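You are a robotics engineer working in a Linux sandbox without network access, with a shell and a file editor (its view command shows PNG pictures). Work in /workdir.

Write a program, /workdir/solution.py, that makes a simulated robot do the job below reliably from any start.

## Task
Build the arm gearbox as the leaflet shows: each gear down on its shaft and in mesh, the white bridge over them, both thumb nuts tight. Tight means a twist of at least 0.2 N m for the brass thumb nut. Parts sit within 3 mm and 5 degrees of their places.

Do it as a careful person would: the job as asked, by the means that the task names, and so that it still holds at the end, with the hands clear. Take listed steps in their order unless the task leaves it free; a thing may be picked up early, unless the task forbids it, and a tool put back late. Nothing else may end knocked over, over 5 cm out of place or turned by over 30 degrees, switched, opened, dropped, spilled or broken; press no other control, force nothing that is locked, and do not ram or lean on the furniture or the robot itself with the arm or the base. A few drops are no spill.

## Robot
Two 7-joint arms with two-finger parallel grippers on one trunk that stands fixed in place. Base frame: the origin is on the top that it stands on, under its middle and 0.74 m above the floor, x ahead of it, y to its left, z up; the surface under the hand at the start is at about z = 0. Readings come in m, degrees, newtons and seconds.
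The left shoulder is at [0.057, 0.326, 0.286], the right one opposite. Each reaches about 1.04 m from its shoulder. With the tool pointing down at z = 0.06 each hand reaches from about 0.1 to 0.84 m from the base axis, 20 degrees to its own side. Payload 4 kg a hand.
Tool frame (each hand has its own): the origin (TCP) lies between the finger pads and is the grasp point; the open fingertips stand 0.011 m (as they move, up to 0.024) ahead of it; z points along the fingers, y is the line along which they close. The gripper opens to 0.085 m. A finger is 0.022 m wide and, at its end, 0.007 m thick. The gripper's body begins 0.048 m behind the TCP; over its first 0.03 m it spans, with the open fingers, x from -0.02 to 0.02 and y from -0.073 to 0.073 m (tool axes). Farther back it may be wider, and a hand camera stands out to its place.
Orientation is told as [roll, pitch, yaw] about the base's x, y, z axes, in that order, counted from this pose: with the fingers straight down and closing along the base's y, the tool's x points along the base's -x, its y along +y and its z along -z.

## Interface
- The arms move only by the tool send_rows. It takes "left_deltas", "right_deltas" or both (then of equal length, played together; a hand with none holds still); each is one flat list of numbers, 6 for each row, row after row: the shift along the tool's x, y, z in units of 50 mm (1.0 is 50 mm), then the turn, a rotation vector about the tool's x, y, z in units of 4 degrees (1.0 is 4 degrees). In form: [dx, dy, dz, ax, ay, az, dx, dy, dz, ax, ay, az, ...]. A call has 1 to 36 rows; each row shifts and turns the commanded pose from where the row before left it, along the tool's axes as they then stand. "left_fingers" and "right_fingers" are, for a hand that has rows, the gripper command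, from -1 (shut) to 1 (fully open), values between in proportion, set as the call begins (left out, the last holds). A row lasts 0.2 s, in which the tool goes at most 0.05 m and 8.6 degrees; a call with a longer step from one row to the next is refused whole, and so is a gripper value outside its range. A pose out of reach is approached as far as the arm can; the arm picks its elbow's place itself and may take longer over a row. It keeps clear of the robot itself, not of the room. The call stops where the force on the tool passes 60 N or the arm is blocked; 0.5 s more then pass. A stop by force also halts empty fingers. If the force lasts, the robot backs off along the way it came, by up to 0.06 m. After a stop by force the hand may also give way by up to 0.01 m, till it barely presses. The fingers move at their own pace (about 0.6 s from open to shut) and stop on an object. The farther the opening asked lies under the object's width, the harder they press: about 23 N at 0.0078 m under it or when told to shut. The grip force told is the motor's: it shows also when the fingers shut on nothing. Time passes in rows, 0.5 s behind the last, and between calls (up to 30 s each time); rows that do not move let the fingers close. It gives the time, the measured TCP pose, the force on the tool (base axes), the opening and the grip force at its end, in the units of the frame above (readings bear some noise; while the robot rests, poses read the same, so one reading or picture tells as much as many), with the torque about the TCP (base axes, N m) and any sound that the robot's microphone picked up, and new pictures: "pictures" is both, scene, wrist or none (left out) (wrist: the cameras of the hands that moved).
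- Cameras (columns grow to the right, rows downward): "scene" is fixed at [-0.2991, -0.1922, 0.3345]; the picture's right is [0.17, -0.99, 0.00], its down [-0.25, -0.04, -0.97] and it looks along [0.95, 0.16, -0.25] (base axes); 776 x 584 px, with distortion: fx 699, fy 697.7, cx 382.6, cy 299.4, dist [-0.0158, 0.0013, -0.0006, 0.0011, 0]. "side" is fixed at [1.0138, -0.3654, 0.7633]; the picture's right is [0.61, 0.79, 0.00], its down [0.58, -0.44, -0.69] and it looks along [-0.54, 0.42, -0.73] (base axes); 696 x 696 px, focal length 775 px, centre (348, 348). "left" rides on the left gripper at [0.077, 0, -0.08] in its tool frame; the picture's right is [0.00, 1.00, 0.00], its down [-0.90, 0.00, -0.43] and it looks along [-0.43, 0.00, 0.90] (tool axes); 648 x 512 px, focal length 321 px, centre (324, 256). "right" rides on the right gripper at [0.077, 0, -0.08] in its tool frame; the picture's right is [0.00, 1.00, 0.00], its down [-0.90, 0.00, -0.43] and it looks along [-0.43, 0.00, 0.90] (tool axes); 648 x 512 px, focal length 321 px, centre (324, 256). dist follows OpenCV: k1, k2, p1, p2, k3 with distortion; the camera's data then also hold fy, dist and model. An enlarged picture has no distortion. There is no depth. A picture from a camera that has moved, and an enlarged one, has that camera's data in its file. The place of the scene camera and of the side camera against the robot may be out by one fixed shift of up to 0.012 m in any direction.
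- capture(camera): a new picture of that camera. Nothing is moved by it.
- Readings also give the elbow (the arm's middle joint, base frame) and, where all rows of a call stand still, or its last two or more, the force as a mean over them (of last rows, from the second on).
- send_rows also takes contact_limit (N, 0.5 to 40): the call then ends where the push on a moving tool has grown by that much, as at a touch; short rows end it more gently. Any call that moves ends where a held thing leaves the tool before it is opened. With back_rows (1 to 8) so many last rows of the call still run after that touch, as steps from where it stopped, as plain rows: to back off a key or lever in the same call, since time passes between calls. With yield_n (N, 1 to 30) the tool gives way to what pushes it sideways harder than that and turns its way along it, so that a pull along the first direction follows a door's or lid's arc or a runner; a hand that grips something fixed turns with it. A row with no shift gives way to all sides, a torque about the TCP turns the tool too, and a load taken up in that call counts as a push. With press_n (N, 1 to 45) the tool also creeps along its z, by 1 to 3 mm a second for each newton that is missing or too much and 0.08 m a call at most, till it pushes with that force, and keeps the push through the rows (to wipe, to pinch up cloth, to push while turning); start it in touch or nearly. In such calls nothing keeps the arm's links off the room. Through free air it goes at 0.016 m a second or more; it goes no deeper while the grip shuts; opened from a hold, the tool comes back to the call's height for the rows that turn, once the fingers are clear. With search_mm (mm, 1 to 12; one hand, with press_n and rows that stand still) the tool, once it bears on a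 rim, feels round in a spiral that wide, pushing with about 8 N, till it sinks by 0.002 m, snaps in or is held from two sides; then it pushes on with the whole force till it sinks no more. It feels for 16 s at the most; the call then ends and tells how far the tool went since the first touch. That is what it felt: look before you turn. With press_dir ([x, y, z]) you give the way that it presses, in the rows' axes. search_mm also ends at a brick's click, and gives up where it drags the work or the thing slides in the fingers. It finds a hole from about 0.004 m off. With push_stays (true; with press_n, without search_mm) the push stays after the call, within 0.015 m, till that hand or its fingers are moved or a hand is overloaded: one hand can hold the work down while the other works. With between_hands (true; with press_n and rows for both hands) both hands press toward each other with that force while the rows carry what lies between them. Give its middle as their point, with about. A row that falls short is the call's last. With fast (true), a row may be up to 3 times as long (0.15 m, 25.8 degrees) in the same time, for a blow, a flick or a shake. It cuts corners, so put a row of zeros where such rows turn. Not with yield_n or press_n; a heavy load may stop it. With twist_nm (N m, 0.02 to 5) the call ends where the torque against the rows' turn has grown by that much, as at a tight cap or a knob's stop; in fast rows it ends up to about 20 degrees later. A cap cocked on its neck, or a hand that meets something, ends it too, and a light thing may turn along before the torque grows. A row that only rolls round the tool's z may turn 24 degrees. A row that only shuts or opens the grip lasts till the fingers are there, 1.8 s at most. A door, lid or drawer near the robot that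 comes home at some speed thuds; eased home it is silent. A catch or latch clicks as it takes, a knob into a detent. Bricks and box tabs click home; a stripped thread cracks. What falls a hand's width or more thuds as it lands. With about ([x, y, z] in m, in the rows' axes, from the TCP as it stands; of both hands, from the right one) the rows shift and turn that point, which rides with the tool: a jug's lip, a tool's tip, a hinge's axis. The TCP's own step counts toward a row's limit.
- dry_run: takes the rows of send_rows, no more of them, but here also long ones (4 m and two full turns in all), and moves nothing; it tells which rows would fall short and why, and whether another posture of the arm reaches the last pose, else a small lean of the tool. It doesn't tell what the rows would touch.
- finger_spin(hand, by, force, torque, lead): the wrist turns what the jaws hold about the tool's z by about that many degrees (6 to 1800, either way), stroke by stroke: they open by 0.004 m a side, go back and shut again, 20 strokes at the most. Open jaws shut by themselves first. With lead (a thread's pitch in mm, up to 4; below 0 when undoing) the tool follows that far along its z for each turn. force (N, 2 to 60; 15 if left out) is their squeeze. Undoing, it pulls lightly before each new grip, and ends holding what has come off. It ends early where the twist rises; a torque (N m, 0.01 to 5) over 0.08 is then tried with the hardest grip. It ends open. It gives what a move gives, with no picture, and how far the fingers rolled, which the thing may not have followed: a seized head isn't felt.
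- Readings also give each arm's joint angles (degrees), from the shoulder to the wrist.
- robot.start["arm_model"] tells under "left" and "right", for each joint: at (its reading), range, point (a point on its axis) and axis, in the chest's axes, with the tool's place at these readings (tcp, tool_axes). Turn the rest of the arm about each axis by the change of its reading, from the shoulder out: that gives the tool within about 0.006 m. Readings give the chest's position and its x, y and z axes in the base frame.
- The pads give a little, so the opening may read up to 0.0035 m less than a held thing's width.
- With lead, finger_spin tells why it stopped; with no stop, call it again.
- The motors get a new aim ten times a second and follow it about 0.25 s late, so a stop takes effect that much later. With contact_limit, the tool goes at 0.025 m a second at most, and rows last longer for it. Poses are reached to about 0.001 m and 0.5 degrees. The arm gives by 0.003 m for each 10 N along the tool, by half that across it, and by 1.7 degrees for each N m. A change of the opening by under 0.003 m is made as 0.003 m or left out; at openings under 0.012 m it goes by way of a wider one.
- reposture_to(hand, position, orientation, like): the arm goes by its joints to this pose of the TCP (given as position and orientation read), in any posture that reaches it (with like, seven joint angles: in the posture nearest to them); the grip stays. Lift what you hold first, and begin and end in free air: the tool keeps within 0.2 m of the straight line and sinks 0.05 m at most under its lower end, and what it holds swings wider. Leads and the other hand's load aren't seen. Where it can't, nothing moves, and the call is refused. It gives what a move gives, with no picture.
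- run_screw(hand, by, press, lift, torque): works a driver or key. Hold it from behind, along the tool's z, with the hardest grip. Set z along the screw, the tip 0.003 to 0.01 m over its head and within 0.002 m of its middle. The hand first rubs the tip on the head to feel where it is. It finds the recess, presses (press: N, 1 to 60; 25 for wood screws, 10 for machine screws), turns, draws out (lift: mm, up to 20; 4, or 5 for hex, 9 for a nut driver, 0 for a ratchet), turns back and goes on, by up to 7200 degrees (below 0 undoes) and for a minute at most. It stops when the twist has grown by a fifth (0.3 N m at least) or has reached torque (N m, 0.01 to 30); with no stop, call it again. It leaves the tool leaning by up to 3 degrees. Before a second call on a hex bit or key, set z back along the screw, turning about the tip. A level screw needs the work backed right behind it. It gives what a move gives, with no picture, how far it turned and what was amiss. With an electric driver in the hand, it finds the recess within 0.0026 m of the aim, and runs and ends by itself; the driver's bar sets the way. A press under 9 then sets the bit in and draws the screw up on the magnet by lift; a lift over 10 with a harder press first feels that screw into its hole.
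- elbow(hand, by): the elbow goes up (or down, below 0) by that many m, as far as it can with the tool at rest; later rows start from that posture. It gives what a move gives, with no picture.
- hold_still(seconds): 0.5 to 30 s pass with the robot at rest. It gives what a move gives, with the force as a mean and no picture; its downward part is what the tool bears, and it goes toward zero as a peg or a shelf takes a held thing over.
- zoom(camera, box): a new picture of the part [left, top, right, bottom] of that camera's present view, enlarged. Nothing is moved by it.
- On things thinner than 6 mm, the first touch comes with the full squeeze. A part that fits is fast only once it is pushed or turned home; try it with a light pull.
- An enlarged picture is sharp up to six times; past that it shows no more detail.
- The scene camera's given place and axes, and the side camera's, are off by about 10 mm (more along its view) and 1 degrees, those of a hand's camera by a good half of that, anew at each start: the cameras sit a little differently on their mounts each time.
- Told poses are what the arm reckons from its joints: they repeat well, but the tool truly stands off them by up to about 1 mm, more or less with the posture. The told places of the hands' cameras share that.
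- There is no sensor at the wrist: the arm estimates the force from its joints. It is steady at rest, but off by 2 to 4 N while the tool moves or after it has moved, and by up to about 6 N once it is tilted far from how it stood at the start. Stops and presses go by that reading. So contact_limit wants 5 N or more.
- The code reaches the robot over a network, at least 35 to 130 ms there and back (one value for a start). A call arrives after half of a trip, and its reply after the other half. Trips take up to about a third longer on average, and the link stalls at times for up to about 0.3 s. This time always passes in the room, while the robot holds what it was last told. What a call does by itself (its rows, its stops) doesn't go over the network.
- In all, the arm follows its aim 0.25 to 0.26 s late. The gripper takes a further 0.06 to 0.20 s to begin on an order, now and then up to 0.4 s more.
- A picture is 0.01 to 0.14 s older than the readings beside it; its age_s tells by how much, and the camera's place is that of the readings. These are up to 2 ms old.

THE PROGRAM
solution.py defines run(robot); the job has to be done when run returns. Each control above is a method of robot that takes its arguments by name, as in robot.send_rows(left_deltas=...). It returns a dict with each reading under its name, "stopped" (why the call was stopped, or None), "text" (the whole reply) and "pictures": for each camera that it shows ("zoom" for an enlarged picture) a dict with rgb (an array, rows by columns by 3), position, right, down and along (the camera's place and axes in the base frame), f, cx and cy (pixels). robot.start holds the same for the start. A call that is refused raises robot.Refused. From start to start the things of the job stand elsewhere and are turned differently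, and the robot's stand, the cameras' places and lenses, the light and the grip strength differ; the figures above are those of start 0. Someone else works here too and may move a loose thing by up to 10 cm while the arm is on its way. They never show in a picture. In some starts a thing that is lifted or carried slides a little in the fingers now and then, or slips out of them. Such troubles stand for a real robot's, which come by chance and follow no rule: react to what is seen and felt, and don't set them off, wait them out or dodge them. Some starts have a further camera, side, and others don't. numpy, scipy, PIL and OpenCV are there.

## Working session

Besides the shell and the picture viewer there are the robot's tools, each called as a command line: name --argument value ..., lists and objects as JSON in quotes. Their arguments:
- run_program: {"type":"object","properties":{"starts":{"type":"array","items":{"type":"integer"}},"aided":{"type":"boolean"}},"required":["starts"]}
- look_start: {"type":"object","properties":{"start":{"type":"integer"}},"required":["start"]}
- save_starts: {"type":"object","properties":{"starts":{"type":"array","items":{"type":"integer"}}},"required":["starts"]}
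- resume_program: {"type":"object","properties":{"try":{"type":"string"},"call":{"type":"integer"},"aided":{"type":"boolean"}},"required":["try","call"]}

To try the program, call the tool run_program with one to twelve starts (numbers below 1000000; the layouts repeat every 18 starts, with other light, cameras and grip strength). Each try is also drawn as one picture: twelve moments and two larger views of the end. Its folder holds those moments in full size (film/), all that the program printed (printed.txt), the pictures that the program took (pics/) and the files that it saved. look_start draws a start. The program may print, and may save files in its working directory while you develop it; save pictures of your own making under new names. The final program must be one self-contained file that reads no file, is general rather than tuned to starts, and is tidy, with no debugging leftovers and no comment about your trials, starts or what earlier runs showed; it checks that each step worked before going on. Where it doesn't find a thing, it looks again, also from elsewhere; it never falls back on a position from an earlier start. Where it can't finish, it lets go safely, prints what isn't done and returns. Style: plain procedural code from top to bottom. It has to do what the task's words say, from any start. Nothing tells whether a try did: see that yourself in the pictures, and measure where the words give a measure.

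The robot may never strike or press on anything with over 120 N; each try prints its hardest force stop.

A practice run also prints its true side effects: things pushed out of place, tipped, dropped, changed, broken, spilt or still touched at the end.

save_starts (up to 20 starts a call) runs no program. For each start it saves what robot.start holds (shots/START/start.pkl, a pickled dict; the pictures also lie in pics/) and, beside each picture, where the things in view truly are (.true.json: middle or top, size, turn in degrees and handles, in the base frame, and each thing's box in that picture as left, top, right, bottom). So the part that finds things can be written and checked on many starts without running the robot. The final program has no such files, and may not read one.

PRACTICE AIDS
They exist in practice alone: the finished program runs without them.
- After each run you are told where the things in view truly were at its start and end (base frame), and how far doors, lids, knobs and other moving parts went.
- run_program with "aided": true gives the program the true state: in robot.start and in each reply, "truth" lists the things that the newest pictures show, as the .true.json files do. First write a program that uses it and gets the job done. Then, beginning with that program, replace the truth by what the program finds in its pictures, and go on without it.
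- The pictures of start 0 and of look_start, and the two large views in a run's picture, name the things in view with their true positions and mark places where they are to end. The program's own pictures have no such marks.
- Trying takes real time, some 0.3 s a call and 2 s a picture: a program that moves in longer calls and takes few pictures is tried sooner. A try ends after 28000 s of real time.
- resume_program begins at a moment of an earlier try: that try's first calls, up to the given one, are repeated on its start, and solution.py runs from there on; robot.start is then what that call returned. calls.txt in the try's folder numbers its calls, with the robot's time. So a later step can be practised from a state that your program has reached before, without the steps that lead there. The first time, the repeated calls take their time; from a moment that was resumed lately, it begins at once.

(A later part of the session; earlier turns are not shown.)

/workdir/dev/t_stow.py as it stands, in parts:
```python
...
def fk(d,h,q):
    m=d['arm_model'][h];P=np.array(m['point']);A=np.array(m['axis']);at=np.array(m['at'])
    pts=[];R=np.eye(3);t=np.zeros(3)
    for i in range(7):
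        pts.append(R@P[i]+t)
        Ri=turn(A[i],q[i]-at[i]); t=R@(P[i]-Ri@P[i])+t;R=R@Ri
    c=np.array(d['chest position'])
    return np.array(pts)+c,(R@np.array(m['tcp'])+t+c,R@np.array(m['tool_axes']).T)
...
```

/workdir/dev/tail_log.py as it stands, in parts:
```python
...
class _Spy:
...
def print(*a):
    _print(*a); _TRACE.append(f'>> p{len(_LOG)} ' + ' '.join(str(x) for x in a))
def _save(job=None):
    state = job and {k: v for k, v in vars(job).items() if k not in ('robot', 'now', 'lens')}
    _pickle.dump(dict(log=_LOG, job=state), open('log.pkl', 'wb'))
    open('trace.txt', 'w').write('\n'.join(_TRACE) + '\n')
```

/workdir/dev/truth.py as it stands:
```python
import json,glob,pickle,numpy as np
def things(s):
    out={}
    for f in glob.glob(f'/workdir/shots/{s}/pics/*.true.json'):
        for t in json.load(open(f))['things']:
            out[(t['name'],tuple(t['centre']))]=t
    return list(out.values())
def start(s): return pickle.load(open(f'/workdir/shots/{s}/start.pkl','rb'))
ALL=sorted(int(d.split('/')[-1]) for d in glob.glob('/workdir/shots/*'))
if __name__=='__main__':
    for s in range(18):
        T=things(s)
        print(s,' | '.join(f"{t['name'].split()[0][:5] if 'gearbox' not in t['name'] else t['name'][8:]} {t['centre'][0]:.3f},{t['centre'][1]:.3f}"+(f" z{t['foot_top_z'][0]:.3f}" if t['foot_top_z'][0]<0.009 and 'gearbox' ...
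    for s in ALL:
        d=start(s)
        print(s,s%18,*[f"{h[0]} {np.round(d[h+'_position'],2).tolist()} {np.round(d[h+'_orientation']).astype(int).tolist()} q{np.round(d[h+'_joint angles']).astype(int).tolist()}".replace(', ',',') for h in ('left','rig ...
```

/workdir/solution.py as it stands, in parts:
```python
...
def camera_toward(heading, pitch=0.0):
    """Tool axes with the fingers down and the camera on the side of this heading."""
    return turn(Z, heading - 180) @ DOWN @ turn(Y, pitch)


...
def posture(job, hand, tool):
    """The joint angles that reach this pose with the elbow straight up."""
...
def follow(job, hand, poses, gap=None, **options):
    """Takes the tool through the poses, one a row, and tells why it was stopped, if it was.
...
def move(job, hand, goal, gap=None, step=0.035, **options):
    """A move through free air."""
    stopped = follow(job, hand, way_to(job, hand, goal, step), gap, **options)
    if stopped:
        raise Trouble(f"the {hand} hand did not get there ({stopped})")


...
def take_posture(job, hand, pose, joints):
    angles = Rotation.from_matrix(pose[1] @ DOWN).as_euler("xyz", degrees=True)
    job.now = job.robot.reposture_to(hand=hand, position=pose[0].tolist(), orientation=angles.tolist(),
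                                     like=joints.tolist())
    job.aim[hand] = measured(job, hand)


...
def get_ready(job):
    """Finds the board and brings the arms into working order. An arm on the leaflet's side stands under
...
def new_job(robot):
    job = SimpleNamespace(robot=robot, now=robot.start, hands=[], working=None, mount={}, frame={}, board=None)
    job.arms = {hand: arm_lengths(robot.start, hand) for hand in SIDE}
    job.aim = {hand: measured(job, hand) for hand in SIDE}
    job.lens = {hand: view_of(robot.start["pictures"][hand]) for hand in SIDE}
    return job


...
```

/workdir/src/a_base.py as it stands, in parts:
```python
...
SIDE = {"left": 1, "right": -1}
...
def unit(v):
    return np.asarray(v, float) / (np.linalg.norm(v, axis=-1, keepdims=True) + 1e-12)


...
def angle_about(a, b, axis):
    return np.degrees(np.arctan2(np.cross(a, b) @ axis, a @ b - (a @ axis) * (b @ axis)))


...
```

run_program --starts '[0,19,60,8,9,30,14,16,47,39,17,41]' --aided true

```text
start 0: the program ran to its end; ended at 103 s after 81 calls; force stops 0; side effects: none; picture: runs/011_start0/film.png
truly, at the start (base frame, m): motor pinion middle [0.699, -0.119, 0.019], turned 94.0 degrees; blue double gear middle [0.422, -0.127, 0.019], turned -27.0 degrees; yellow double gear middle [0.575, 0.124, 0.019], turned -127.0 degrees; output gear middle [0.186, -0.048, 0.019], turned -31.0 degrees; shaft bridge middle [0.755, 0.07, 0.025], turned 0.0 degrees; brass thumb nut middle [0.406, 0.077, 0.017], turned -105.0 degrees; brass thumb nut middle [0.285, 0.07, 0.017], turned 0.0 degrees; gearbox leaflet middle [0.527, 0.304, 0.133], turned 2.0 degrees; gearbox frame middle [0.53, -0.03, 0.065], turned 0.0 degrees; gearbox board middle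 [0.53, 0.0, 0.01], turned 0.0 degrees
truly, at the end (base frame, m): motor pinion middle [0.699, -0.119, 0.019], turned 94.0 degrees; blue double gear middle [0.422, -0.127, 0.019], turned -27.0 degrees; yellow double gear middle [0.575, 0.124, 0.019], turned -127.0 degrees; output gear middle [0.186, -0.048, 0.019], turned -31.0 degrees; shaft bridge middle [0.755, 0.07, 0.025], turned 0.0 degrees; brass thumb nut middle [0.406, 0.077, 0.017], turned -105.0 degrees; brass thumb nut middle [0.285, 0.07, 0.017], turned 0.0 degrees; gearbox frame middle [0.53, -0.03, 0.065], turned 0.0 degrees; gearbox board middle [0.53, 0.0, 0.01], turned 0.0 degrees; gearbox leaflet middle [0.527, 0.304, 0.133], turned 2.0 degrees
right hand: frame at [ 5.298e-01 -2.980e-02 -1.000e-04], 65% of its edges met
103.0

start 19: the program ran to its end; ended at 130 s after 98 calls; force stops 0; side effects: none; picture: runs/011_start19/film.png
truly, at the start (base frame, m): motor pinion middle [0.231, -0.25, 0.019], turned 15.0 degrees; blue double gear middle [0.232, 0.415, 0.019], turned 30.0 degrees; yellow double gear middle [0.299, -0.086, 0.019], turned -84.0 degrees; output gear middle [0.344, 0.402, 0.019], turned 41.0 degrees; shaft bridge middle [0.37, -0.155, 0.025], turned -90.0 degrees; brass thumb nut middle [0.422, 0.085, 0.017], turned -142.0 degrees; brass thumb nut middle [0.457, 0.336, 0.012], turned -58.0 degrees; gearbox leaflet middle [0.606, 0.057, 0.133], turned -90.0 degrees; gearbox frame middle [0.27, 0.07, 0.065], turned -90.0 degrees; gearbox board middle [0.3, 0.07, 0.01], turned -90.0 degrees
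truly, at the end (base frame, m): motor pinion middle [0.231, -0.25, 0.019], turned 15.0 degrees; blue double gear middle [0.232, 0.415, 0.019], turned 30.0 degrees; yellow double gear middle [0.299, -0.086, 0.019], turned -84.0 degrees; output gear middle [0.344, 0.402, 0.019], turned 41.0 degrees; shaft bridge middle [0.37, -0.155, 0.025], turned -90.0 degrees; brass thumb nut middle [0.422, 0.085, 0.017], turned -142.0 degrees; brass thumb nut middle [0.457, 0.336, 0.012], turned -58.0 degrees; gearbox frame middle [0.27, 0.07, 0.065], turned -90.0 degrees; gearbox board middle [0.3, 0.07, 0.01], turned -90.0 degrees
left hand: frame at [0.2691 0.0706 0.0004], 66% of its edges met
right hand: frame at [0.2695 0.0697 0.0007], 69% of its edges met
130.2

start 60: the program ran to its end; ended at 129 s after 97 calls; force stops 0; side effects: none; picture: runs/011_start60/film.png
truly, at the start (base frame, m): motor pinion middle [0.138, -0.069, 0.014], turned -14.0 degrees; blue double gear middle [0.157, 0.164, 0.019], turned 69.0 degrees; yellow double gear middle [0.4, -0.075, 0.019], turned -32.0 degrees; output gear middle [0.351, 0.262, 0.019], turned 92.0 degrees; shaft bridge middle [0.37, -0.305, 0.025], turned -90.0 degrees; brass thumb nut middle [0.344, -0.165, 0.017], turned 3.0 degrees; brass thumb nut middle [0.46, 0.167, 0.01], turned -48.0 degrees; gearbox leaflet middle [0.606, -0.021, 0.133], turned -88.0 degrees; gearbox frame middle [0.27, -0.08, 0.065], turned -90.0 degrees; gearbox board middle [0.3, -0.08, 0.01], turned -90.0 degrees
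truly, at the end (base frame, m): motor pinion middle [0.138, -0.069, 0.014], turned -14.0 degrees; blue double gear middle [0.157, 0.164, 0.019], turned 69.0 degrees; yellow double gear middle [0.4, -0.075, 0.019], turned -32.0 degrees; output gear middle [0.351, 0.262, 0.019], turned 92.0 degrees; shaft bridge middle [0.37, -0.305, 0.025], turned -90.0 degrees; brass thumb nut middle [0.344, -0.165, 0.017], turned 3.0 degrees; brass thumb nut middle [0.46, 0.167, 0.01], turned -48.0 degrees; gearbox frame middle [0.27, -0.08, 0.065], turned -90.0 degrees; gearbox board middle [0.3, -0.08, 0.01], turned -90.0 degrees; gearbox leaflet middle [0.606, -0.021, 0.133], turned -88.0 degrees
left hand: frame at [ 2.7e-01 -8.0e-02  1.0e-04], 68% of its edges met
right hand: frame at [ 0.2698 -0.0809 -0.0004], 69% of its edges met
129.3

start 8: the program ran to its end; ended at 135 s after 99 calls; force stops 0; side effects: none; picture: runs/011_start8/film.png
truly, at the start (base frame, m): motor pinion middle [0.265, -0.351, 0.013], turned -146.0 degrees; blue double gear middle [0.178, -0.055, 0.014], turned -176.0 degrees; yellow double gear middle [0.425, 0.137, 0.019], turned 39.0 degrees; output gear middle [0.432, 0.35, 0.019], turned 26.0 degrees; shaft bridge middle [0.42, -0.205, 0.025], turned -90.0 degrees; brass thumb nut middle [0.435, -0.011, 0.017], turned 164.0 degrees; brass thumb nut middle [0.456, 0.273, 0.017], turned -105.0 degrees; gearbox frame middle [0.32, 0.02, 0.065], turned -90.0 degrees; gearbox board middle [0.35, 0.02, 0.01], turned -90.0 degrees; gearbox leaflet middle [0.658, -0.011, 0.133], turned -87.0 degrees
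truly, at the end (base frame, m): motor pinion middle [0.265, -0.351, 0.013], turned -146.0 degrees; blue double gear middle [0.178, -0.055, 0.014], turned -176.0 degrees; yellow double gear middle [0.425, 0.137, 0.019], turned 39.0 degrees; output gear middle [0.432, 0.35, 0.019], turned 26.0 degrees; shaft bridge middle [0.42, -0.205, 0.025], turned -90.0 degrees; brass thumb nut middle [0.435, -0.011, 0.017], turned 164.0 degrees; brass thumb nut middle [0.456, 0.273, 0.017], turned -105.0 degrees
left hand: frame at [0.3194 0.0202 0.0009], 71% of its edges met
right hand: frame at [ 3.199e-01  1.970e-02 -3.000e-04], 69% of its edges met
135.1

start 9: the program ran to its end; ended at 134 s after 98 calls; force stops 0; side effects: none; picture: runs/011_start9/film.png
truly, at the start (base frame, m): motor pinion middle [0.197, -0.186, 0.019], turned 68.0 degrees; blue double gear middle [0.177, -0.088, 0.019], turned -6.0 degrees; yellow double gear middle [0.378, -0.068, 0.019], turned -166.0 degrees; output gear middle [0.244, 0.301, 0.019], turned -9.0 degrees; shaft bridge middle [0.37, -0.255, 0.025], turned -90.0 degrees; brass thumb nut middle [0.46, 0.05, 0.011], turned 27.0 degrees; brass thumb nut middle [0.441, 0.218, 0.017], turned -55.0 degrees; gearbox frame middle [0.27, -0.03, 0.065], turned -90.0 degrees; gearbox leaflet middle [0.605, 0.01, 0.133], turned -87.0 degrees; gearbox board middle [0.3, -0.03, 0.01], turned -90.0 degrees
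truly, at the end (base frame, m): motor pinion middle [0.197, -0.186, 0.019], turned 68.0 degrees; blue double gear middle [0.177, -0.088, 0.019], turned -6.0 degrees; yellow double gear middle [0.378, -0.068, 0.019], turned -166.0 degrees; output gear middle [0.244, 0.301, 0.019], turned -9.0 degrees; shaft bridge middle [0.37, -0.255, 0.025], turned -90.0 degrees; brass thumb nut middle [0.46, 0.05, 0.011], turned 27.0 degrees; brass thumb nut middle [0.441, 0.218, 0.017], turned -55.0 degrees; gearbox leaflet middle [0.605, 0.01, 0.133], turned -87.0 degrees; gearbox board middle [0.3, -0.03, 0.01], turned -90.0 degrees; gearbox frame middle [0.27, -0.03, 0.065], turned -90.0 degrees
left hand: frame at [ 0.2705 -0.0304 -0.0004], 65% of its edges met
right hand: frame at [ 0.2697 -0.0301  0.001 ], 71% of its edges met
134.2

start 30: the program ran to its end; ended at 138 s after 99 calls; force stops 0; side effects: none; picture: runs/011_start30/film.png
truly, at the start (base frame, m): motor pinion middle [0.173, -0.133, 0.01], turned -63.0 degrees; blue double gear middle [0.205, 0.056, 0.019], turned -115.0 degrees; yellow double gear middle [0.438, 0.0, 0.019], turned -4.0 degrees; output gear middle [0.34, 0.248, 0.019], turned 139.0 degrees; shaft bridge middle [0.42, -0.205, 0.025], turned -90.0 degrees; brass thumb nut middle [0.431, 0.12, 0.017], turned 46.0 degrees; brass thumb nut middle [0.481, 0.274, 0.017], turned 33.0 degrees; gearbox frame middle [0.32, 0.02, 0.065], turned -90.0 degrees; gearbox leaflet middle [0.652, 0.069, 0.133], turned -86.0 degrees; gearbox board middle [0.35, 0.02, 0.01], turned -90.0 degrees
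truly, at the end (base frame, m): motor pinion middle [0.173, -0.133, 0.01], turned -63.0 degrees; blue double gear middle [0.205, 0.056, 0.019], turned -115.0 degrees; yellow double gear middle [0.438, 0.0, 0.019], turned -4.0 degrees; output gear middle [0.34, 0.248, 0.019], turned 139.0 degrees; shaft bridge middle [0.42, -0.205, 0.025], turned -90.0 degrees; brass thumb nut middle [0.431, 0.12, 0.017], turned 46.0 degrees; brass thumb nut middle [0.481, 0.274, 0.017], turned 33.0 degrees; gearbox frame middle [0.32, 0.02, 0.065], turned -90.0 degrees; gearbox board middle [0.35, 0.02, 0.01], turned -90.0 degrees; gearbox leaflet middle [0.652, 0.069, 0.133], turned -86.0 degrees
left hand: frame at [0.3198 0.0207 0.0009], 71% of its edges met
right hand: frame at [0.3207 0.0186 0.0022], 71% of its edges met
137.5

start 14: the program ran to its end; ended at 137 s after 99 calls; force stops 0; side effects: none; picture: runs/011_start14/film.png
truly, at the start (base frame, m): motor pinion middle [0.202, -0.128, 0.019], turned 89.0 degrees; blue double gear middle [0.218, 0.231, 0.019], turned 10.0 degrees; yellow double gear middle [0.509, -0.164, 0.016], turned -174.0 degrees; output gear middle [0.513, 0.298, 0.016], turned -4.0 degrees; shaft bridge middle [0.42, -0.205, 0.025], turned -90.0 degrees; brass thumb nut middle [0.428, 0.015, 0.017], turned 149.0 degrees; brass thumb nut middle [0.42, 0.265, 0.017], turned -90.0 degrees; gearbox frame middle [0.32, 0.02, 0.065], turned -90.0 degrees; gearbox board middle [0.35, 0.02, 0.01], turned -90.0 degrees; gearbox leaflet middle [0.665, 0.043, 0.133], turned -89.0 degrees
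truly, at the end (base frame, m): motor pinion middle [0.202, -0.128, 0.019], turned 89.0 degrees; blue double gear middle [0.218, 0.231, 0.019], turned 10.0 degrees; yellow double gear middle [0.509, -0.164, 0.016], turned -174.0 degrees; output gear middle [0.513, 0.298, 0.016], turned -4.0 degrees; shaft bridge middle [0.42, -0.205, 0.025], turned -90.0 degrees; brass thumb nut middle [0.428, 0.015, 0.017], turned 149.0 degrees; brass thumb nut middle [0.42, 0.265, 0.017], turned -90.0 degrees; gearbox board middle [0.35, 0.02, 0.01], turned -90.0 degrees; gearbox frame middle [0.32, 0.02, 0.065], turned -90.0 degrees; gearbox leaflet middle [0.665, 0.043, 0.133], turned -89.0 degrees
left hand: frame at [ 0.3206  0.0199 -0.0006], 63% of its edges met
right hand: frame at [ 3.195e-01  2.030e-02 -1.000e-04], 66% of its edges met
136.5

start 16: the program ran to its end; ended at 140 s after 99 calls; force stops 0; side effects: none; picture: runs/011_start16/film.png
truly, at the start (base frame, m): motor pinion middle [0.154, -0.15, 0.019], turned 173.0 degrees; blue double gear middle [0.189, 0.207, 0.019], turned 167.0 degrees; yellow double gear middle [0.373, 0.028, 0.019], turned 130.0 degrees; output gear middle [0.323, 0.329, 0.019], turned 67.0 degrees; shaft bridge middle [0.37, -0.255, 0.025], turned -90.0 degrees; brass thumb nut middle [0.458, -0.004, 0.012], turned 23.0 degrees; brass thumb nut middle [0.37, 0.215, 0.017], turned -90.0 degrees; gearbox leaflet middle [0.603, -0.006, 0.133], turned -91.0 degrees; gearbox frame middle [0.27, -0.03, 0.065], turned -90.0 degrees; gearbox board middle [0.3, -0.03, 0.01], turned -90.0 degrees
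truly, at the end (base frame, m): motor pinion middle [0.154, -0.15, 0.019], turned 173.0 degrees; blue double gear middle [0.189, 0.207, 0.019], turned 167.0 degrees; yellow double gear middle [0.373, 0.028, 0.019], turned 130.0 degrees; output gear middle [0.323, 0.329, 0.019], turned 67.0 degrees; shaft bridge middle [0.37, -0.255, 0.025], turned -90.0 degrees; brass thumb nut middle [0.458, -0.004, 0.012], turned 23.0 degrees; brass thumb nut middle [0.37, 0.215, 0.017], turned -90.0 degrees; gearbox frame middle [0.27, -0.03, 0.065], turned -90.0 degrees; gearbox board middle [0.3, -0.03, 0.01], turned -90.0 degrees; gearbox leaflet middle [0.603, -0.006, 0.133], turned -91.0 degrees; blue t-shirt middle [0.316, 0.707, 0.032], its own corners (two of the hem, then the upper outer ends) [[0.295, 0.681, 0.001], [0.303, 0.744, 0.001], [0.294, 0.797, 0.001], [0.355, 0.672, 0.001]], the middle of its top edge [0.328, 0.727, 0.058], 18% lying open
left hand: frame at [ 0.27   -0.0296  0.0006], 69% of its edges met
right hand: frame at [ 2.699e-01 -3.030e-02  1.000e-04], 69% of its edges met
140.3

start 47: the program ran to its end; ended at 108 s after 81 calls; force stops 0; side effects: none; picture: runs/011_start47/film.png
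truly, at the start (base frame, m): motor pinion middle [0.67, -0.13, 0.019], turned 157.0 degrees; blue double gear middle [0.389, -0.155, 0.018], turned -151.0 degrees; yellow double gear middle [0.644, 0.133, 0.019], turned 30.0 degrees; output gear middle [0.196, 0.044, 0.019], turned -9.0 degrees; shaft bridge middle [0.755, 0.07, 0.025], turned 0.0 degrees; brass thumb nut middle [0.403, 0.13, 0.017], turned -117.0 degrees; brass thumb nut middle [0.299, 0.102, 0.017], turned 168.0 degrees; gearbox frame middle [0.53, -0.03, 0.065], turned 0.0 degrees; gearbox board middle [0.53, 0.0, 0.01], turned 0.0 degrees; gearbox leaflet middle [0.46, 0.303, 0.133], turned -3.0 degrees
truly, at the end (base frame, m): motor pinion middle [0.67, -0.13, 0.019], turned 157.0 degrees; blue double gear middle [0.389, -0.155, 0.018], turned -151.0 degrees; yellow double gear middle [0.644, 0.133, 0.019], turned 30.0 degrees; output gear middle [0.196, 0.044, 0.019], turned -9.0 degrees; shaft bridge middle [0.755, 0.07, 0.025], turned 0.0 degrees; brass thumb nut middle [0.403, 0.13, 0.017], turned -117.0 degrees; brass thumb nut middle [0.299, 0.102, 0.017], turned 168.0 degrees; gearbox frame middle [0.53, -0.03, 0.065], turned 0.0 degrees; gearbox board middle [0.53, 0.0, 0.01], turned 0.0 degrees; gearbox leaflet middle [0.46, 0.303, 0.133], turned -3.0 degrees
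right hand: frame at [ 5.301e-01 -3.030e-02 -4.000e-04], 65% of its edges met
107.8

start 39: the program crashed; ended at 85 s after 39 calls; force stops 0; side effects: none; picture: runs/011_start39/film.png
truly, at the start (base frame, m): motor pinion middle [0.136, 0.122, 0.009], turned -127.0 degrees; blue double gear middle [0.139, 0.034, 0.016], turned -25.0 degrees; yellow double gear middle [0.446, 0.028, 0.019], turned -10.0 degrees; output gear middle [0.275, 0.404, 0.019], turned -84.0 degrees; shaft bridge middle [0.37, -0.155, 0.025], turned -90.0 degrees; brass thumb nut middle [0.448, 0.107, 0.017], turned -61.0 degrees; brass thumb nut middle [0.381, 0.329, 0.017], turned 78.0 degrees; gearbox leaflet middle [0.6, 0.032, 0.133], turned -88.0 degrees; gearbox frame middle [0.27, 0.07, 0.065], turned -90.0 degrees; gearbox board middle [0.3, 0.07, 0.01], turned -90.0 degrees
truly, at the end (base frame, m): motor pinion middle [0.136, 0.122, 0.009], turned -127.0 degrees; blue double gear middle [0.139, 0.034, 0.016], turned -25.0 degrees; yellow double gear middle [0.446, 0.028, 0.019], turned -10.0 degrees; output gear middle [0.275, 0.404, 0.019], turned -84.0 degrees; shaft bridge middle [0.37, -0.155, 0.025], turned -90.0 degrees; brass thumb nut middle [0.448, 0.107, 0.017], turned -61.0 degrees; brass thumb nut middle [0.381, 0.329, 0.017], turned 78.0 degrees; gearbox frame middle [0.27, 0.07, 0.065], turned -90.0 degrees; gearbox board middle [0.3, 0.07, 0.01], turned -90.0 degrees
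left hand: frame at [ 0.2703  0.07   -0.0004], 68% of its edges met
right hand: frame at [0.2701 0.0697 0.0008], 64% of its edges met
Traceback (most recent call last):
  File "solution.py", line 671, in run
    travel(job, hand, tools[0]); look(job, hand)
    ~~~~~~^^^^^^^^^^^^^^^^^^^^^
  File "solution.py", line 307, in travel
    park(job, job.working)
    ~~~~^^^^^^^^^^^^^^^^^^
  File "solution.py", line 321, in park
    travel(job, hand, parking(hand))
    ~~~~~~^^^^^^^^^^^^^^^^^^^^^^^^^^
  File "solution.py", line 311, in travel
    move(job, hand, at_height(goal, max(TRAVEL_Z, goal[0][2])), gap)
    ~~~~^^^^^^^^^^^^^^^^^^^^^^^^^^^^^^^^^^^^^^^^^^^^^^^^^^^^^^^^^^^^
  File "solution.py", line 287, in move
    raise Trouble(f"the {hand} hand did not get there ({stopped})")
<run_path>.Trouble: the right hand did not get there (stopped in row 6 (right hand): the arm was blocked (upper arm on something outside); the commanded pose is now the measured one)

start 17: the program ran to its end; ended at 136 s after 97 calls; force stops 0; side effects: none; picture: runs/011_start17/film.png
truly, at the start (base frame, m): motor pinion middle [0.279, -0.222, 0.019], turned 48.0 degrees; blue double gear middle [0.184, -0.101, 0.015], turned -73.0 degrees; yellow double gear middle [0.507, -0.078, 0.017], turned -98.0 degrees; output gear middle [0.376, 0.212, 0.019], turned 149.0 degrees; shaft bridge middle [0.42, -0.255, 0.025], turned -90.0 degrees; brass thumb nut middle [0.473, 0.048, 0.017], turned -151.0 degrees; brass thumb nut middle [0.466, 0.219, 0.017], turned 4.0 degrees; gearbox frame middle [0.32, -0.03, 0.065], turned -90.0 degrees; gearbox board middle [0.35, -0.03, 0.01], turned -90.0 degrees; gearbox leaflet middle [0.656, -0.067, 0.133], turned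 -89.0 degrees
truly, at the end (base frame, m): motor pinion middle [0.279, -0.222, 0.019], turned 48.0 degrees; blue double gear middle [0.184, -0.101, 0.015], turned -73.0 degrees; yellow double gear middle [0.507, -0.078, 0.017], turned -98.0 degrees; output gear middle [0.376, 0.212, 0.019], turned 149.0 degrees; shaft bridge middle [0.42, -0.255, 0.025], turned -90.0 degrees; brass thumb nut middle [0.473, 0.048, 0.017], turned -151.0 degrees; brass thumb nut middle [0.466, 0.219, 0.017], turned 4.0 degrees; gearbox frame middle [0.32, -0.03, 0.065], turned -90.0 degrees; gearbox board middle [0.35, -0.03, 0.01], turned -90.0 degrees; gearbox leaflet middle [0.656, -0.067, 0.133], turned -89.0 degrees
left hand: frame at [ 0.3212 -0.0305  0.0006], 68% of its edges met
right hand: frame at [ 0.3201 -0.0303  0.0004], 69% of its edges met
136.1

start 41: the program ran to its end; ended at 98 s after 81 calls; force stops 0; side effects: none; picture: runs/011_start41/film.png
truly, at the start (base frame, m): motor pinion middle [0.692, -0.167, 0.009], turned 80.0 degrees; blue double gear middle [0.389, -0.145, 0.019], turned 147.0 degrees; yellow double gear middle [0.685, 0.017, 0.019], turned 98.0 degrees; output gear middle [0.203, 0.083, 0.019], turned 97.0 degrees; shaft bridge middle [0.755, 0.07, 0.025], turned 0.0 degrees; brass thumb nut middle [0.518, 0.047, 0.017], turned 91.0 degrees; brass thumb nut middle [0.269, 0.141, 0.017], turned 79.0 degrees; gearbox leaflet middle [0.531, 0.305, 0.133], turned -3.0 degrees; gearbox frame middle [0.53, -0.03, 0.065], turned 0.0 degrees; gearbox board middle [0.53, 0.0, 0.01], turned 0.0 degrees
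truly, at the end (base frame, m): motor pinion middle [0.692, -0.167, 0.009], turned 80.0 degrees; blue double gear middle [0.389, -0.145, 0.019], turned 147.0 degrees; yellow double gear middle [0.685, 0.017, 0.019], turned 98.0 degrees; output gear middle [0.203, 0.083, 0.019], turned 97.0 degrees; shaft bridge middle [0.755, 0.07, 0.025], turned 0.0 degrees; brass thumb nut middle [0.518, 0.047, 0.017], turned 91.0 degrees; brass thumb nut middle [0.269, 0.141, 0.017], turned 79.0 degrees; gearbox frame middle [0.53, -0.03, 0.065], turned 0.0 degrees; gearbox board middle [0.53, 0.0, 0.01], turned 0.0 degrees; gearbox leaflet middle [0.531, 0.305, 0.133], turned -3.0 degrees
right hand: frame at [ 5.302e-01 -3.040e-02 -4.000e-04], 66% of its edges met
97.9
```

```bash
cd /workdir && sed -E 's/F\[.*gap//' runs/011_start39/trace.txt | cut -c1-330 | tail -12; tail -3 runs/011_start39/calls.txt | cut -c1-300
```

```text
#14 p3 t=32.4 send_rows left {'left_fingers': 1.0} at [0.2717, 0.0988, 0.1914] [0.0, 15.1, 73.6]  0.0851 0.0 q[-20, 16, -62, 125, 0, 42, 65] 
#17 p4 t=35.7 send_rows left {'left_fingers': 1.0} at [0.2444, 0.0675, 0.1851] [-0.2, -0.1, 18.8]  0.0851 0.2 q[5, 23, -64, 118, 25, 54, 78] 
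>> p5 left hand: frame at [ 0.2703  0.07   -0.0004], 68% of its edges met
#20 p5 t=51.0 send_rows left {} at [0.2995, 0.4009, 0.3099] [0.0, 0.3, -179.7]  0.0851 0.1 q[-54, -8, -31, 112, -4, 75, 24] 
#21 p5 t=55.2 send_rows right {'right_fingers': 1.0} at [0.2749, 0.0684, 0.1958] [-0.2, 0.2, 131.9]  0.0851 0.1 q[44, 28, -27, 94, 15, 61, -123] 
#24 p6 t=58.5 send_rows right {'right_fingers': 1.0} at [0.298, 0.0724, 0.1949] [0.0, -15.1, -172.7]  0.0851 0.0 q[28, 42, -44, 80, 16, 76, -64] 
#27 p7 t=62.5 send_rows right {'right_fingers': 1.0} at [0.2561, 0.0414, 0.2043] [0.2, 0.1, -118.0]  0.0851 0.0 q[23, 34, -60, 99, 32, 66, -31] 
#30 p8 t=65.8 send_rows right {'right_fingers': 1.0} at [0.282, 0.0484, 0.1906] [0.3, 14.9, -62.5]  0.0851 0.1 q[4, 47, -80, 105, 43, 59, 22] 
#33 p9 t=69.1 send_rows right {'right_fingers': 1.0} at [0.25, 0.0734, 0.1844] [0.0, -0.1, -7.9]  0.0851 0.1 q[23, 53, -82, 96, 54, 80, 60] 
>> p10 right hand: frame at [0.2701 0.0697 0.0008], 64% of its edges met
#36 p10 t=82.1 send_rows right {} at [0.2838, -0.1424, 0.2999] [-0.2, 0.0, -140.1]  0.0851 0.1 q[-42, 9, -89, 107, 9, 72, -10] 
#39 p11 t=85.4 send_rows right {} at [0.3052, -0.2842, 0.3055] [0.2, 0.1, -162.4]  0.0851 0.1 q[-80, 22, -114, 112, 21, 78, -22] ['the right upper arm leant on something, up to 19 N', 'stops so far: 1', 'stopped in row 6 (right hand): the arm was blocked (upper arm on something outside); the commanded pose is now the measured on
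37 83.2 s hold_still
38 83.4 s capture
39 85.4 s send_rows
```

View /workdir/runs/011_start39/film.png

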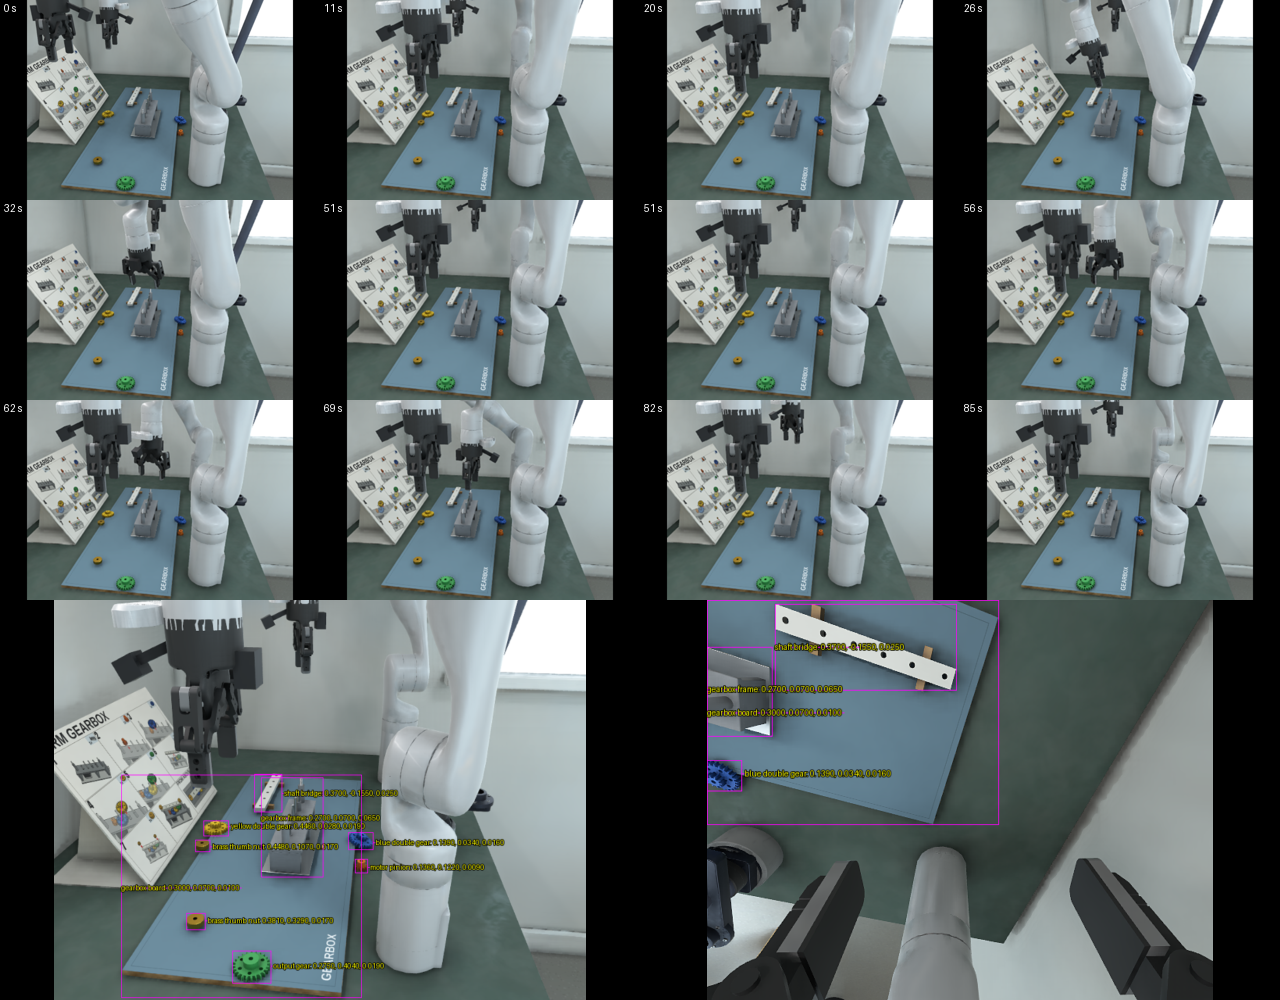

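```bash
cd /workdir/dev && cat > t_swivel.py <<'EOF'
import re,sys,ast
from t_stow import *
d=start(1)
for run in sys.argv[1:]:
    out=[];t0=0
    for l in open(f'/workdir/runs/{run}/trace.txt'):
        m=re.match(r'#(\d+) p\d+ t=([\d.]+) (\w+) (\w+) .* q(\[.*?\])',l)
        if not m: continue
        h=m[4];q=np.array(ast.literal_eval(m[5]),float);P,T=fk(d,h,q)
        ax=unit(P[5]-P[1]);sw=angle_about(Z,P[3]-P[1],ax)*-SIDE[h]
        out.append(f"{h[0]}{sw:.0f}(y{P[3][1]:.2f},q7 {q[6]:.0f})")
    print(run,' '.join(out))
EOF
python3 t_swivel.py 011_start39 011_start0 011_start19 011_start8 011_start41
```

```text
[[-175.0, 175.0], [-126.0, 126.0], [-175.0, 175.0], [2.0, 145.0], [-175.0, 175.0], [-117.0, 117.0], [-175.0, 175.0]]
011_start39 l24(y0.43,q7 144) r1(y-0.34,q7 164) l-0(y0.32,q7 16) r-1(y-0.32,q7 17) l5(y0.29,q7 -116) l14(y0.29,q7 -50) l9(y0.32,q7 -10) l17(y0.38,q7 65) l24(y0.32,q7 78) l-7(y0.28,q7 24) r14(y-0.20,q7 -123) r31(y-0.21,q7 -64) r33(y-0.25,q7 -31) r53(y-0.32,q7 22) r60(y-0.21,q7 60) r12(y-0.38,q7 -10) r31(y-0.48,q7 -22)
011_start0 l-38(y0.17,q7 -140) l-3(y0.33,q7 -24) r0(y-0.33,q7 165) r-0(y-0.32,q7 16) r3(y-0.20,q7 -112) r19(y-0.25,q7 -54) r20(y-0.27,q7 -15) r36(y-0.37,q7 42) r44(y-0.29,q7 79) r25(y-0.27,q7 -12) r18(y-0.29,q7 -15) r7(y-0.32,q7 -27) r16(y-0.25,q7 -61) r27(y-0.19,q7 -34) r27(y-0.26,q7 -17) r29(y-0.18,q7 -29) r30(y-0.25,q7 -14) r20(y-0.30,q7 -31) r20(y-0.37,q7 -10) r31(y-0.22,q7 -9) r31(y-0.15,q7 -22) r30(y-0.24,q7 -17) r29(y-0.32,q7 -4) r30(y-0.28,q7 -9) r28(y-0.20,q7 -22)
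011_start19 l4(y0.35,q7 162) r3(y-0.34,q7 164) l-0(y0.32,q7 17) r-0(y-0.32,q7 16) l6(y0.28,q7 -118) l16(y0.28,q7 -52) l12(y0.32,q7 -13) l25(y0.39,q7 52) l32(y0.32,q7 71) l-13(y0.26,q7 29) r13(y-0.20,q7 -122) r29(y-0.20,q7 -63) r31(y-0.25,q7 -29) r50(y-0.32,q7 24) r57(y-0.21,q7 61) r5(y-0.35,q7 -3) r-8(y-0.28,q7 25) l-32(y0.19,q7 31) l-32(y0.19,q7 24) l-29(y0.27,q7 47) l-24(y0.25,q7 45) l-27(y0.19,q7 20) l-32(y0.15,q7 26) l-31(y0.21,q7 46) l-28(y0.13,q7 39) l-29(y0.11,q7 21) l-26(y0.09,q7 34) l-26(y0.09,q7 17) l-22(y0.09,q7 49) l-26(y0.06,q7 60) l-26(y0.07,q7 40) l-25(y0.08,q7 23)
011_start8 l0(y0.33,q7 165) r7(y-0.36,q7 160) l-0(y0.32,q7 17) r-0(y-0.32,q7 17) l9(y0.25,q7 -118) l22(y0.28,q7 -58) l21(y0.31,q7 -22) l39(y0.40,q7 33) l47(y0.31,q7 63) l28(y0.45,q7 -9) r10(y-0.23,q7 -119) r25(y-0.24,q7 -60) r26(y-0.28,q7 -24) r44(y-0.37,q7 29) r51(y-0.27,q7 63) r4(y-0.35,q7 -4) r-8(y-0.28,q7 24) l-3(y0.32,q7 4) l-29(y0.17,q7 23) l-29(y0.22,q7 45) l-29(y0.19,q7 42) l-29(y0.15,q7 21) l-27(y0.16,q7 40) l-26(y0.13,q7 19) l-29(y0.10,q7 34) l-29(y0.07,q7 18) l-21(y0.17,q7 4) l-25(y0.14,q7 -13) l46(y0.54,q7 -25) r19(y-0.41,q7 -10) r19(y-0.35,q7 -32) r13(y-0.39,q7 -24) r10(y-0.41,q7 0)
011_start41 l-77(y0.06,q7 -116) l-3(y0.33,q7 -24) r3(y-0.34,q7 163) r-1(y-0.32,q7 17) r5(y-0.20,q7 -112) r20(y-0.24,q7 -55) r22(y-0.27,q7 -15) r38(y-0.36,q7 41) r45(y-0.29,q7 81) r28(y-0.28,q7 -13) r19(y-0.30,q7 -16) r26(y-0.23,q7 -17) r26(y-0.17,q7 -35) r26(y-0.17,q7 -33) r27(y-0.23,q7 -16) r16(y-0.31,q7 -29) r15(y-0.36,q7 -5) r27(y-0.25,q7 -10) r25(y-0.18,q7 -23) r27(y-0.19,q7 -17) r27(y-0.26,q7 -4) r25(y-0.28,q7 -18) r25(y-0.35,q7 -5) r27(y-0.27,q7 -8) r25(y-0.19,q7 -21)
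```

```bash
cd /workdir && cat > dev/run_x.py <<'EOF'
def run(robot):
    job = new_job(_Spy(robot))
    try:
        get_ready(job)
        h='right'
        for p,hd in (([0.3,-0.25,0.18],0),([0.3,-0.1,0.18],0),([0.3,-0.1,0.18],0),([0.3,-0.1,0.18],60),([0.3,-0.1,0.18],170),([0.45,-0.1,0.18],170),([0.45,-0.08,0.18],170),([0.45,0.1,0.18],40),([0.3,-0.3,0.18],-60)):
            pose=(np.array(p),camera_toward(hd))
            take_posture(job,h,pose,posture(job,h,pose))
        follow(job,h,[job.aim[h]]*2)
        for p,hd in (([0.3,-0.15,0.18],0),([0.3,0.0,0.18],90),([0.3,-0.15,0.18],0),([0.3,-0.3,0.18],-60)):
            move(job,h,(np.array(p),camera_toward(hd)))
            job.now=job.robot.elbow(hand=h,by=0.2)
    finally:
        _save(job)
EOF
cat src/*.py dev/tail_log.py dev/run_x.py > solution.py
```

```text
(no output)
```

run_program --starts '[2]' --aided true

```text
start 2: the program ran to its end; ended at 64 s after 22 calls; force stops 0; side effects: none; picture: runs/012_start2/film.png
truly, at the start (base frame, m): motor pinion middle [0.269, -0.257, 0.019], turned 124.0 degrees; blue double gear middle [0.259, 0.215, 0.019], turned 85.0 degrees; yellow double gear middle [0.415, -0.048, 0.019], turned -178.0 degrees; output gear middle [0.385, 0.239, 0.019], turned 135.0 degrees; shaft bridge middle [0.42, -0.305, 0.025], turned -90.0 degrees; brass thumb nut middle [0.472, -0.015, 0.017], turned -179.0 degrees; brass thumb nut middle [0.478, 0.167, 0.017], turned -92.0 degrees; gearbox leaflet middle [0.65, -0.068, 0.133], turned -92.0 degrees; gearbox frame middle [0.32, -0.08, 0.065], turned -90.0 degrees; gearbox board middle [0.35, -0.08, 0.01], turned -90.0 degrees
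truly, at the end (base frame, m): motor pinion middle [0.269, -0.257, 0.019], turned 124.0 degrees; blue double gear middle [0.259, 0.215, 0.019], turned 85.0 degrees; yellow double gear middle [0.415, -0.048, 0.019], turned -178.0 degrees; output gear middle [0.385, 0.239, 0.019], turned 135.0 degrees; shaft bridge middle [0.42, -0.305, 0.025], turned -90.0 degrees; brass thumb nut middle [0.472, -0.015, 0.017], turned -179.0 degrees; brass thumb nut middle [0.478, 0.167, 0.017], turned -92.0 degrees; gearbox frame middle [0.32, -0.08, 0.065], turned -90.0 degrees; gearbox board middle [0.35, -0.08, 0.01], turned -90.0 degrees; gearbox leaflet middle [0.65, -0.068, 0.133], turned -92.0 degrees
```

```bash
cd /workdir && d=$(ls -d runs/*|tail -1); sed -E 's/F\[.*gap//' $d/trace.txt | cut -c1-260
```

```text
#1 p0 t=2.9 send_rows left {} at [0.3595, 0.25, 0.3104] [-0.2, -0.2, 0.1]  0.0852 0.0 q[0, 1, -15, 105, 0, 74, 165] 
#2 p0 t=4.2 send_rows right {} at [0.3596, -0.25, 0.3105] [-0.2, -0.2, 0.1]  0.0852 0.0 q[122, -32, 73, 106, 31, 85, 124] 
#3 p0 t=12.4 reposture_to left {} at [0.2999, 0.4005, 0.31] [0.0, 0.1, -180.0]  0.0852 0.1 q[-20, -7, -3, 113, 0, 74, 17] 
#4 p0 t=19.2 reposture_to right {} at [0.2997, -0.3997, 0.3104] [0.3, 0.0, -179.9]  0.0852 0.1 q[-14, -7, 2, 113, 0, 75, 16] 
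#5 p0 t=21.7 reposture_to right {} at [0.3, -0.2493, 0.1803] [-0.1, 0.1, -180.0]  0.0852 0.1 q[18, 3, -1, 130, 0, 46, -18] 
#6 p0 t=23.8 reposture_to right {} at [0.2993, -0.0992, 0.1801] [0.0, 0.1, -179.9]  0.0852 0.1 q[44, 13, 0, 118, 0, 49, -44] 
#7 p0 t=24.5 reposture_to right {} at [0.2995, -0.0997, 0.1802] [-0.1, 0.1, -180.0]  0.0852 0.0 q[44, 13, 0, 118, 0, 49, -44] 
#8 p0 t=28.3 reposture_to right {} at [0.2999, -0.0999, 0.1801] [0.2, 0.1, -120.3]  0.0852 0.1 q[41, 13, -4, 118, 1, 49, 15] 
#9 p0 t=34.6 reposture_to right {} at [0.2998, -0.1001, 0.1802] [0.2, 0.0, -10.1]  0.0852 0.1 q[42, 13, -1, 118, 0, 49, 126] 
#10 p0 t=36.3 reposture_to right {} at [0.4505, -0.1, 0.1802] [0.2, 0.1, -10.1]  0.0852 0.0 q[32, 27, 2, 96, -1, 57, 141] 
#11 p0 t=37.3 reposture_to right {} at [0.4501, -0.0804, 0.1802] [0.1, 0.0, -10.1]  0.0852 0.1 q[32, 28, -1, 94, 0, 58, 137] 
#12 p0 t=45.3 reposture_to right {} at [0.45, 0.0998, 0.1797] [-0.1, -0.1, -139.9]  0.0852 0.1 q[48, 43, 0, 67, 0, 70, -8] 
#13 p0 t=49.0 reposture_to right {} at [0.3002, -0.3001, 0.1801] [0.1, -0.2, 120.2]  0.0852 0.0 q[9, 2, 2, 132, 0, 47, -66] 
#14 p0 t=50.0 send_rows right {} at [0.3001, -0.3001, 0.1799] [0.2, -0.2, 120.2]  0.0852 0.0 q[9, 2, 2, 132, 0, 47, -66] 
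#15 p0 t=52.2 send_rows right {} at [0.3, -0.1498, 0.1798] [0.1, 0.3, 179.9]  0.0852 0.1 q[24, 10, -15, 123, 4, 48, -41] 
#16 p0 t=53.1 elbow right {'by': 0.2} at [0.2998, -0.1498, 0.1796] [0.2, 0.3, 179.8]  0.0852 0.0 q[24, 10, -15, 123, 4, 48, -41] 
#17 p0 t=55.9 send_rows right {} at [0.301, 0.0005, 0.1795] [0.1, -0.1, -90.1]  0.0852 0.1 q[28, 27, -37, 104, 19, 56, 18] 
#18 p0 t=57.1 elbow right {'by': 0.2} at [0.301, 0.0001, 0.1796] [0.1, 0.0, -90.3]  0.0852 0.2 q[34, 25, -28, 104, 14, 55, 22] 
#19 p0 t=59.9 send_rows right {} at [0.3003, -0.1501, 0.1802] [-0.2, 0.1, 179.5]  0.0852 0.0 q[30, 9, -7, 123, 2, 47, -39] 
#20 p0 t=60.7 elbow right {'by': 0.2} at [0.3001, -0.1494, 0.1801] [-0.1, 0.1, 179.7]  0.0852 0.1 q[30, 10, -8, 123, 2, 48, -39] 
#21 p0 t=62.9 send_rows right {} at [0.2993, -0.3002, 0.1798] [0.0, -0.1, 119.8]  0.0852 0.0 q[15, 2, 9, 132, 0, 46, -66] 
#22 p0 t=63.8 elbow right {'by': 0.2} at [0.2995, -0.2997, 0.1798] [0.1, 0.1, 120.0]  0.0852 0.1 q[16, 2, 9, 132, 0, 46, -67] 
```

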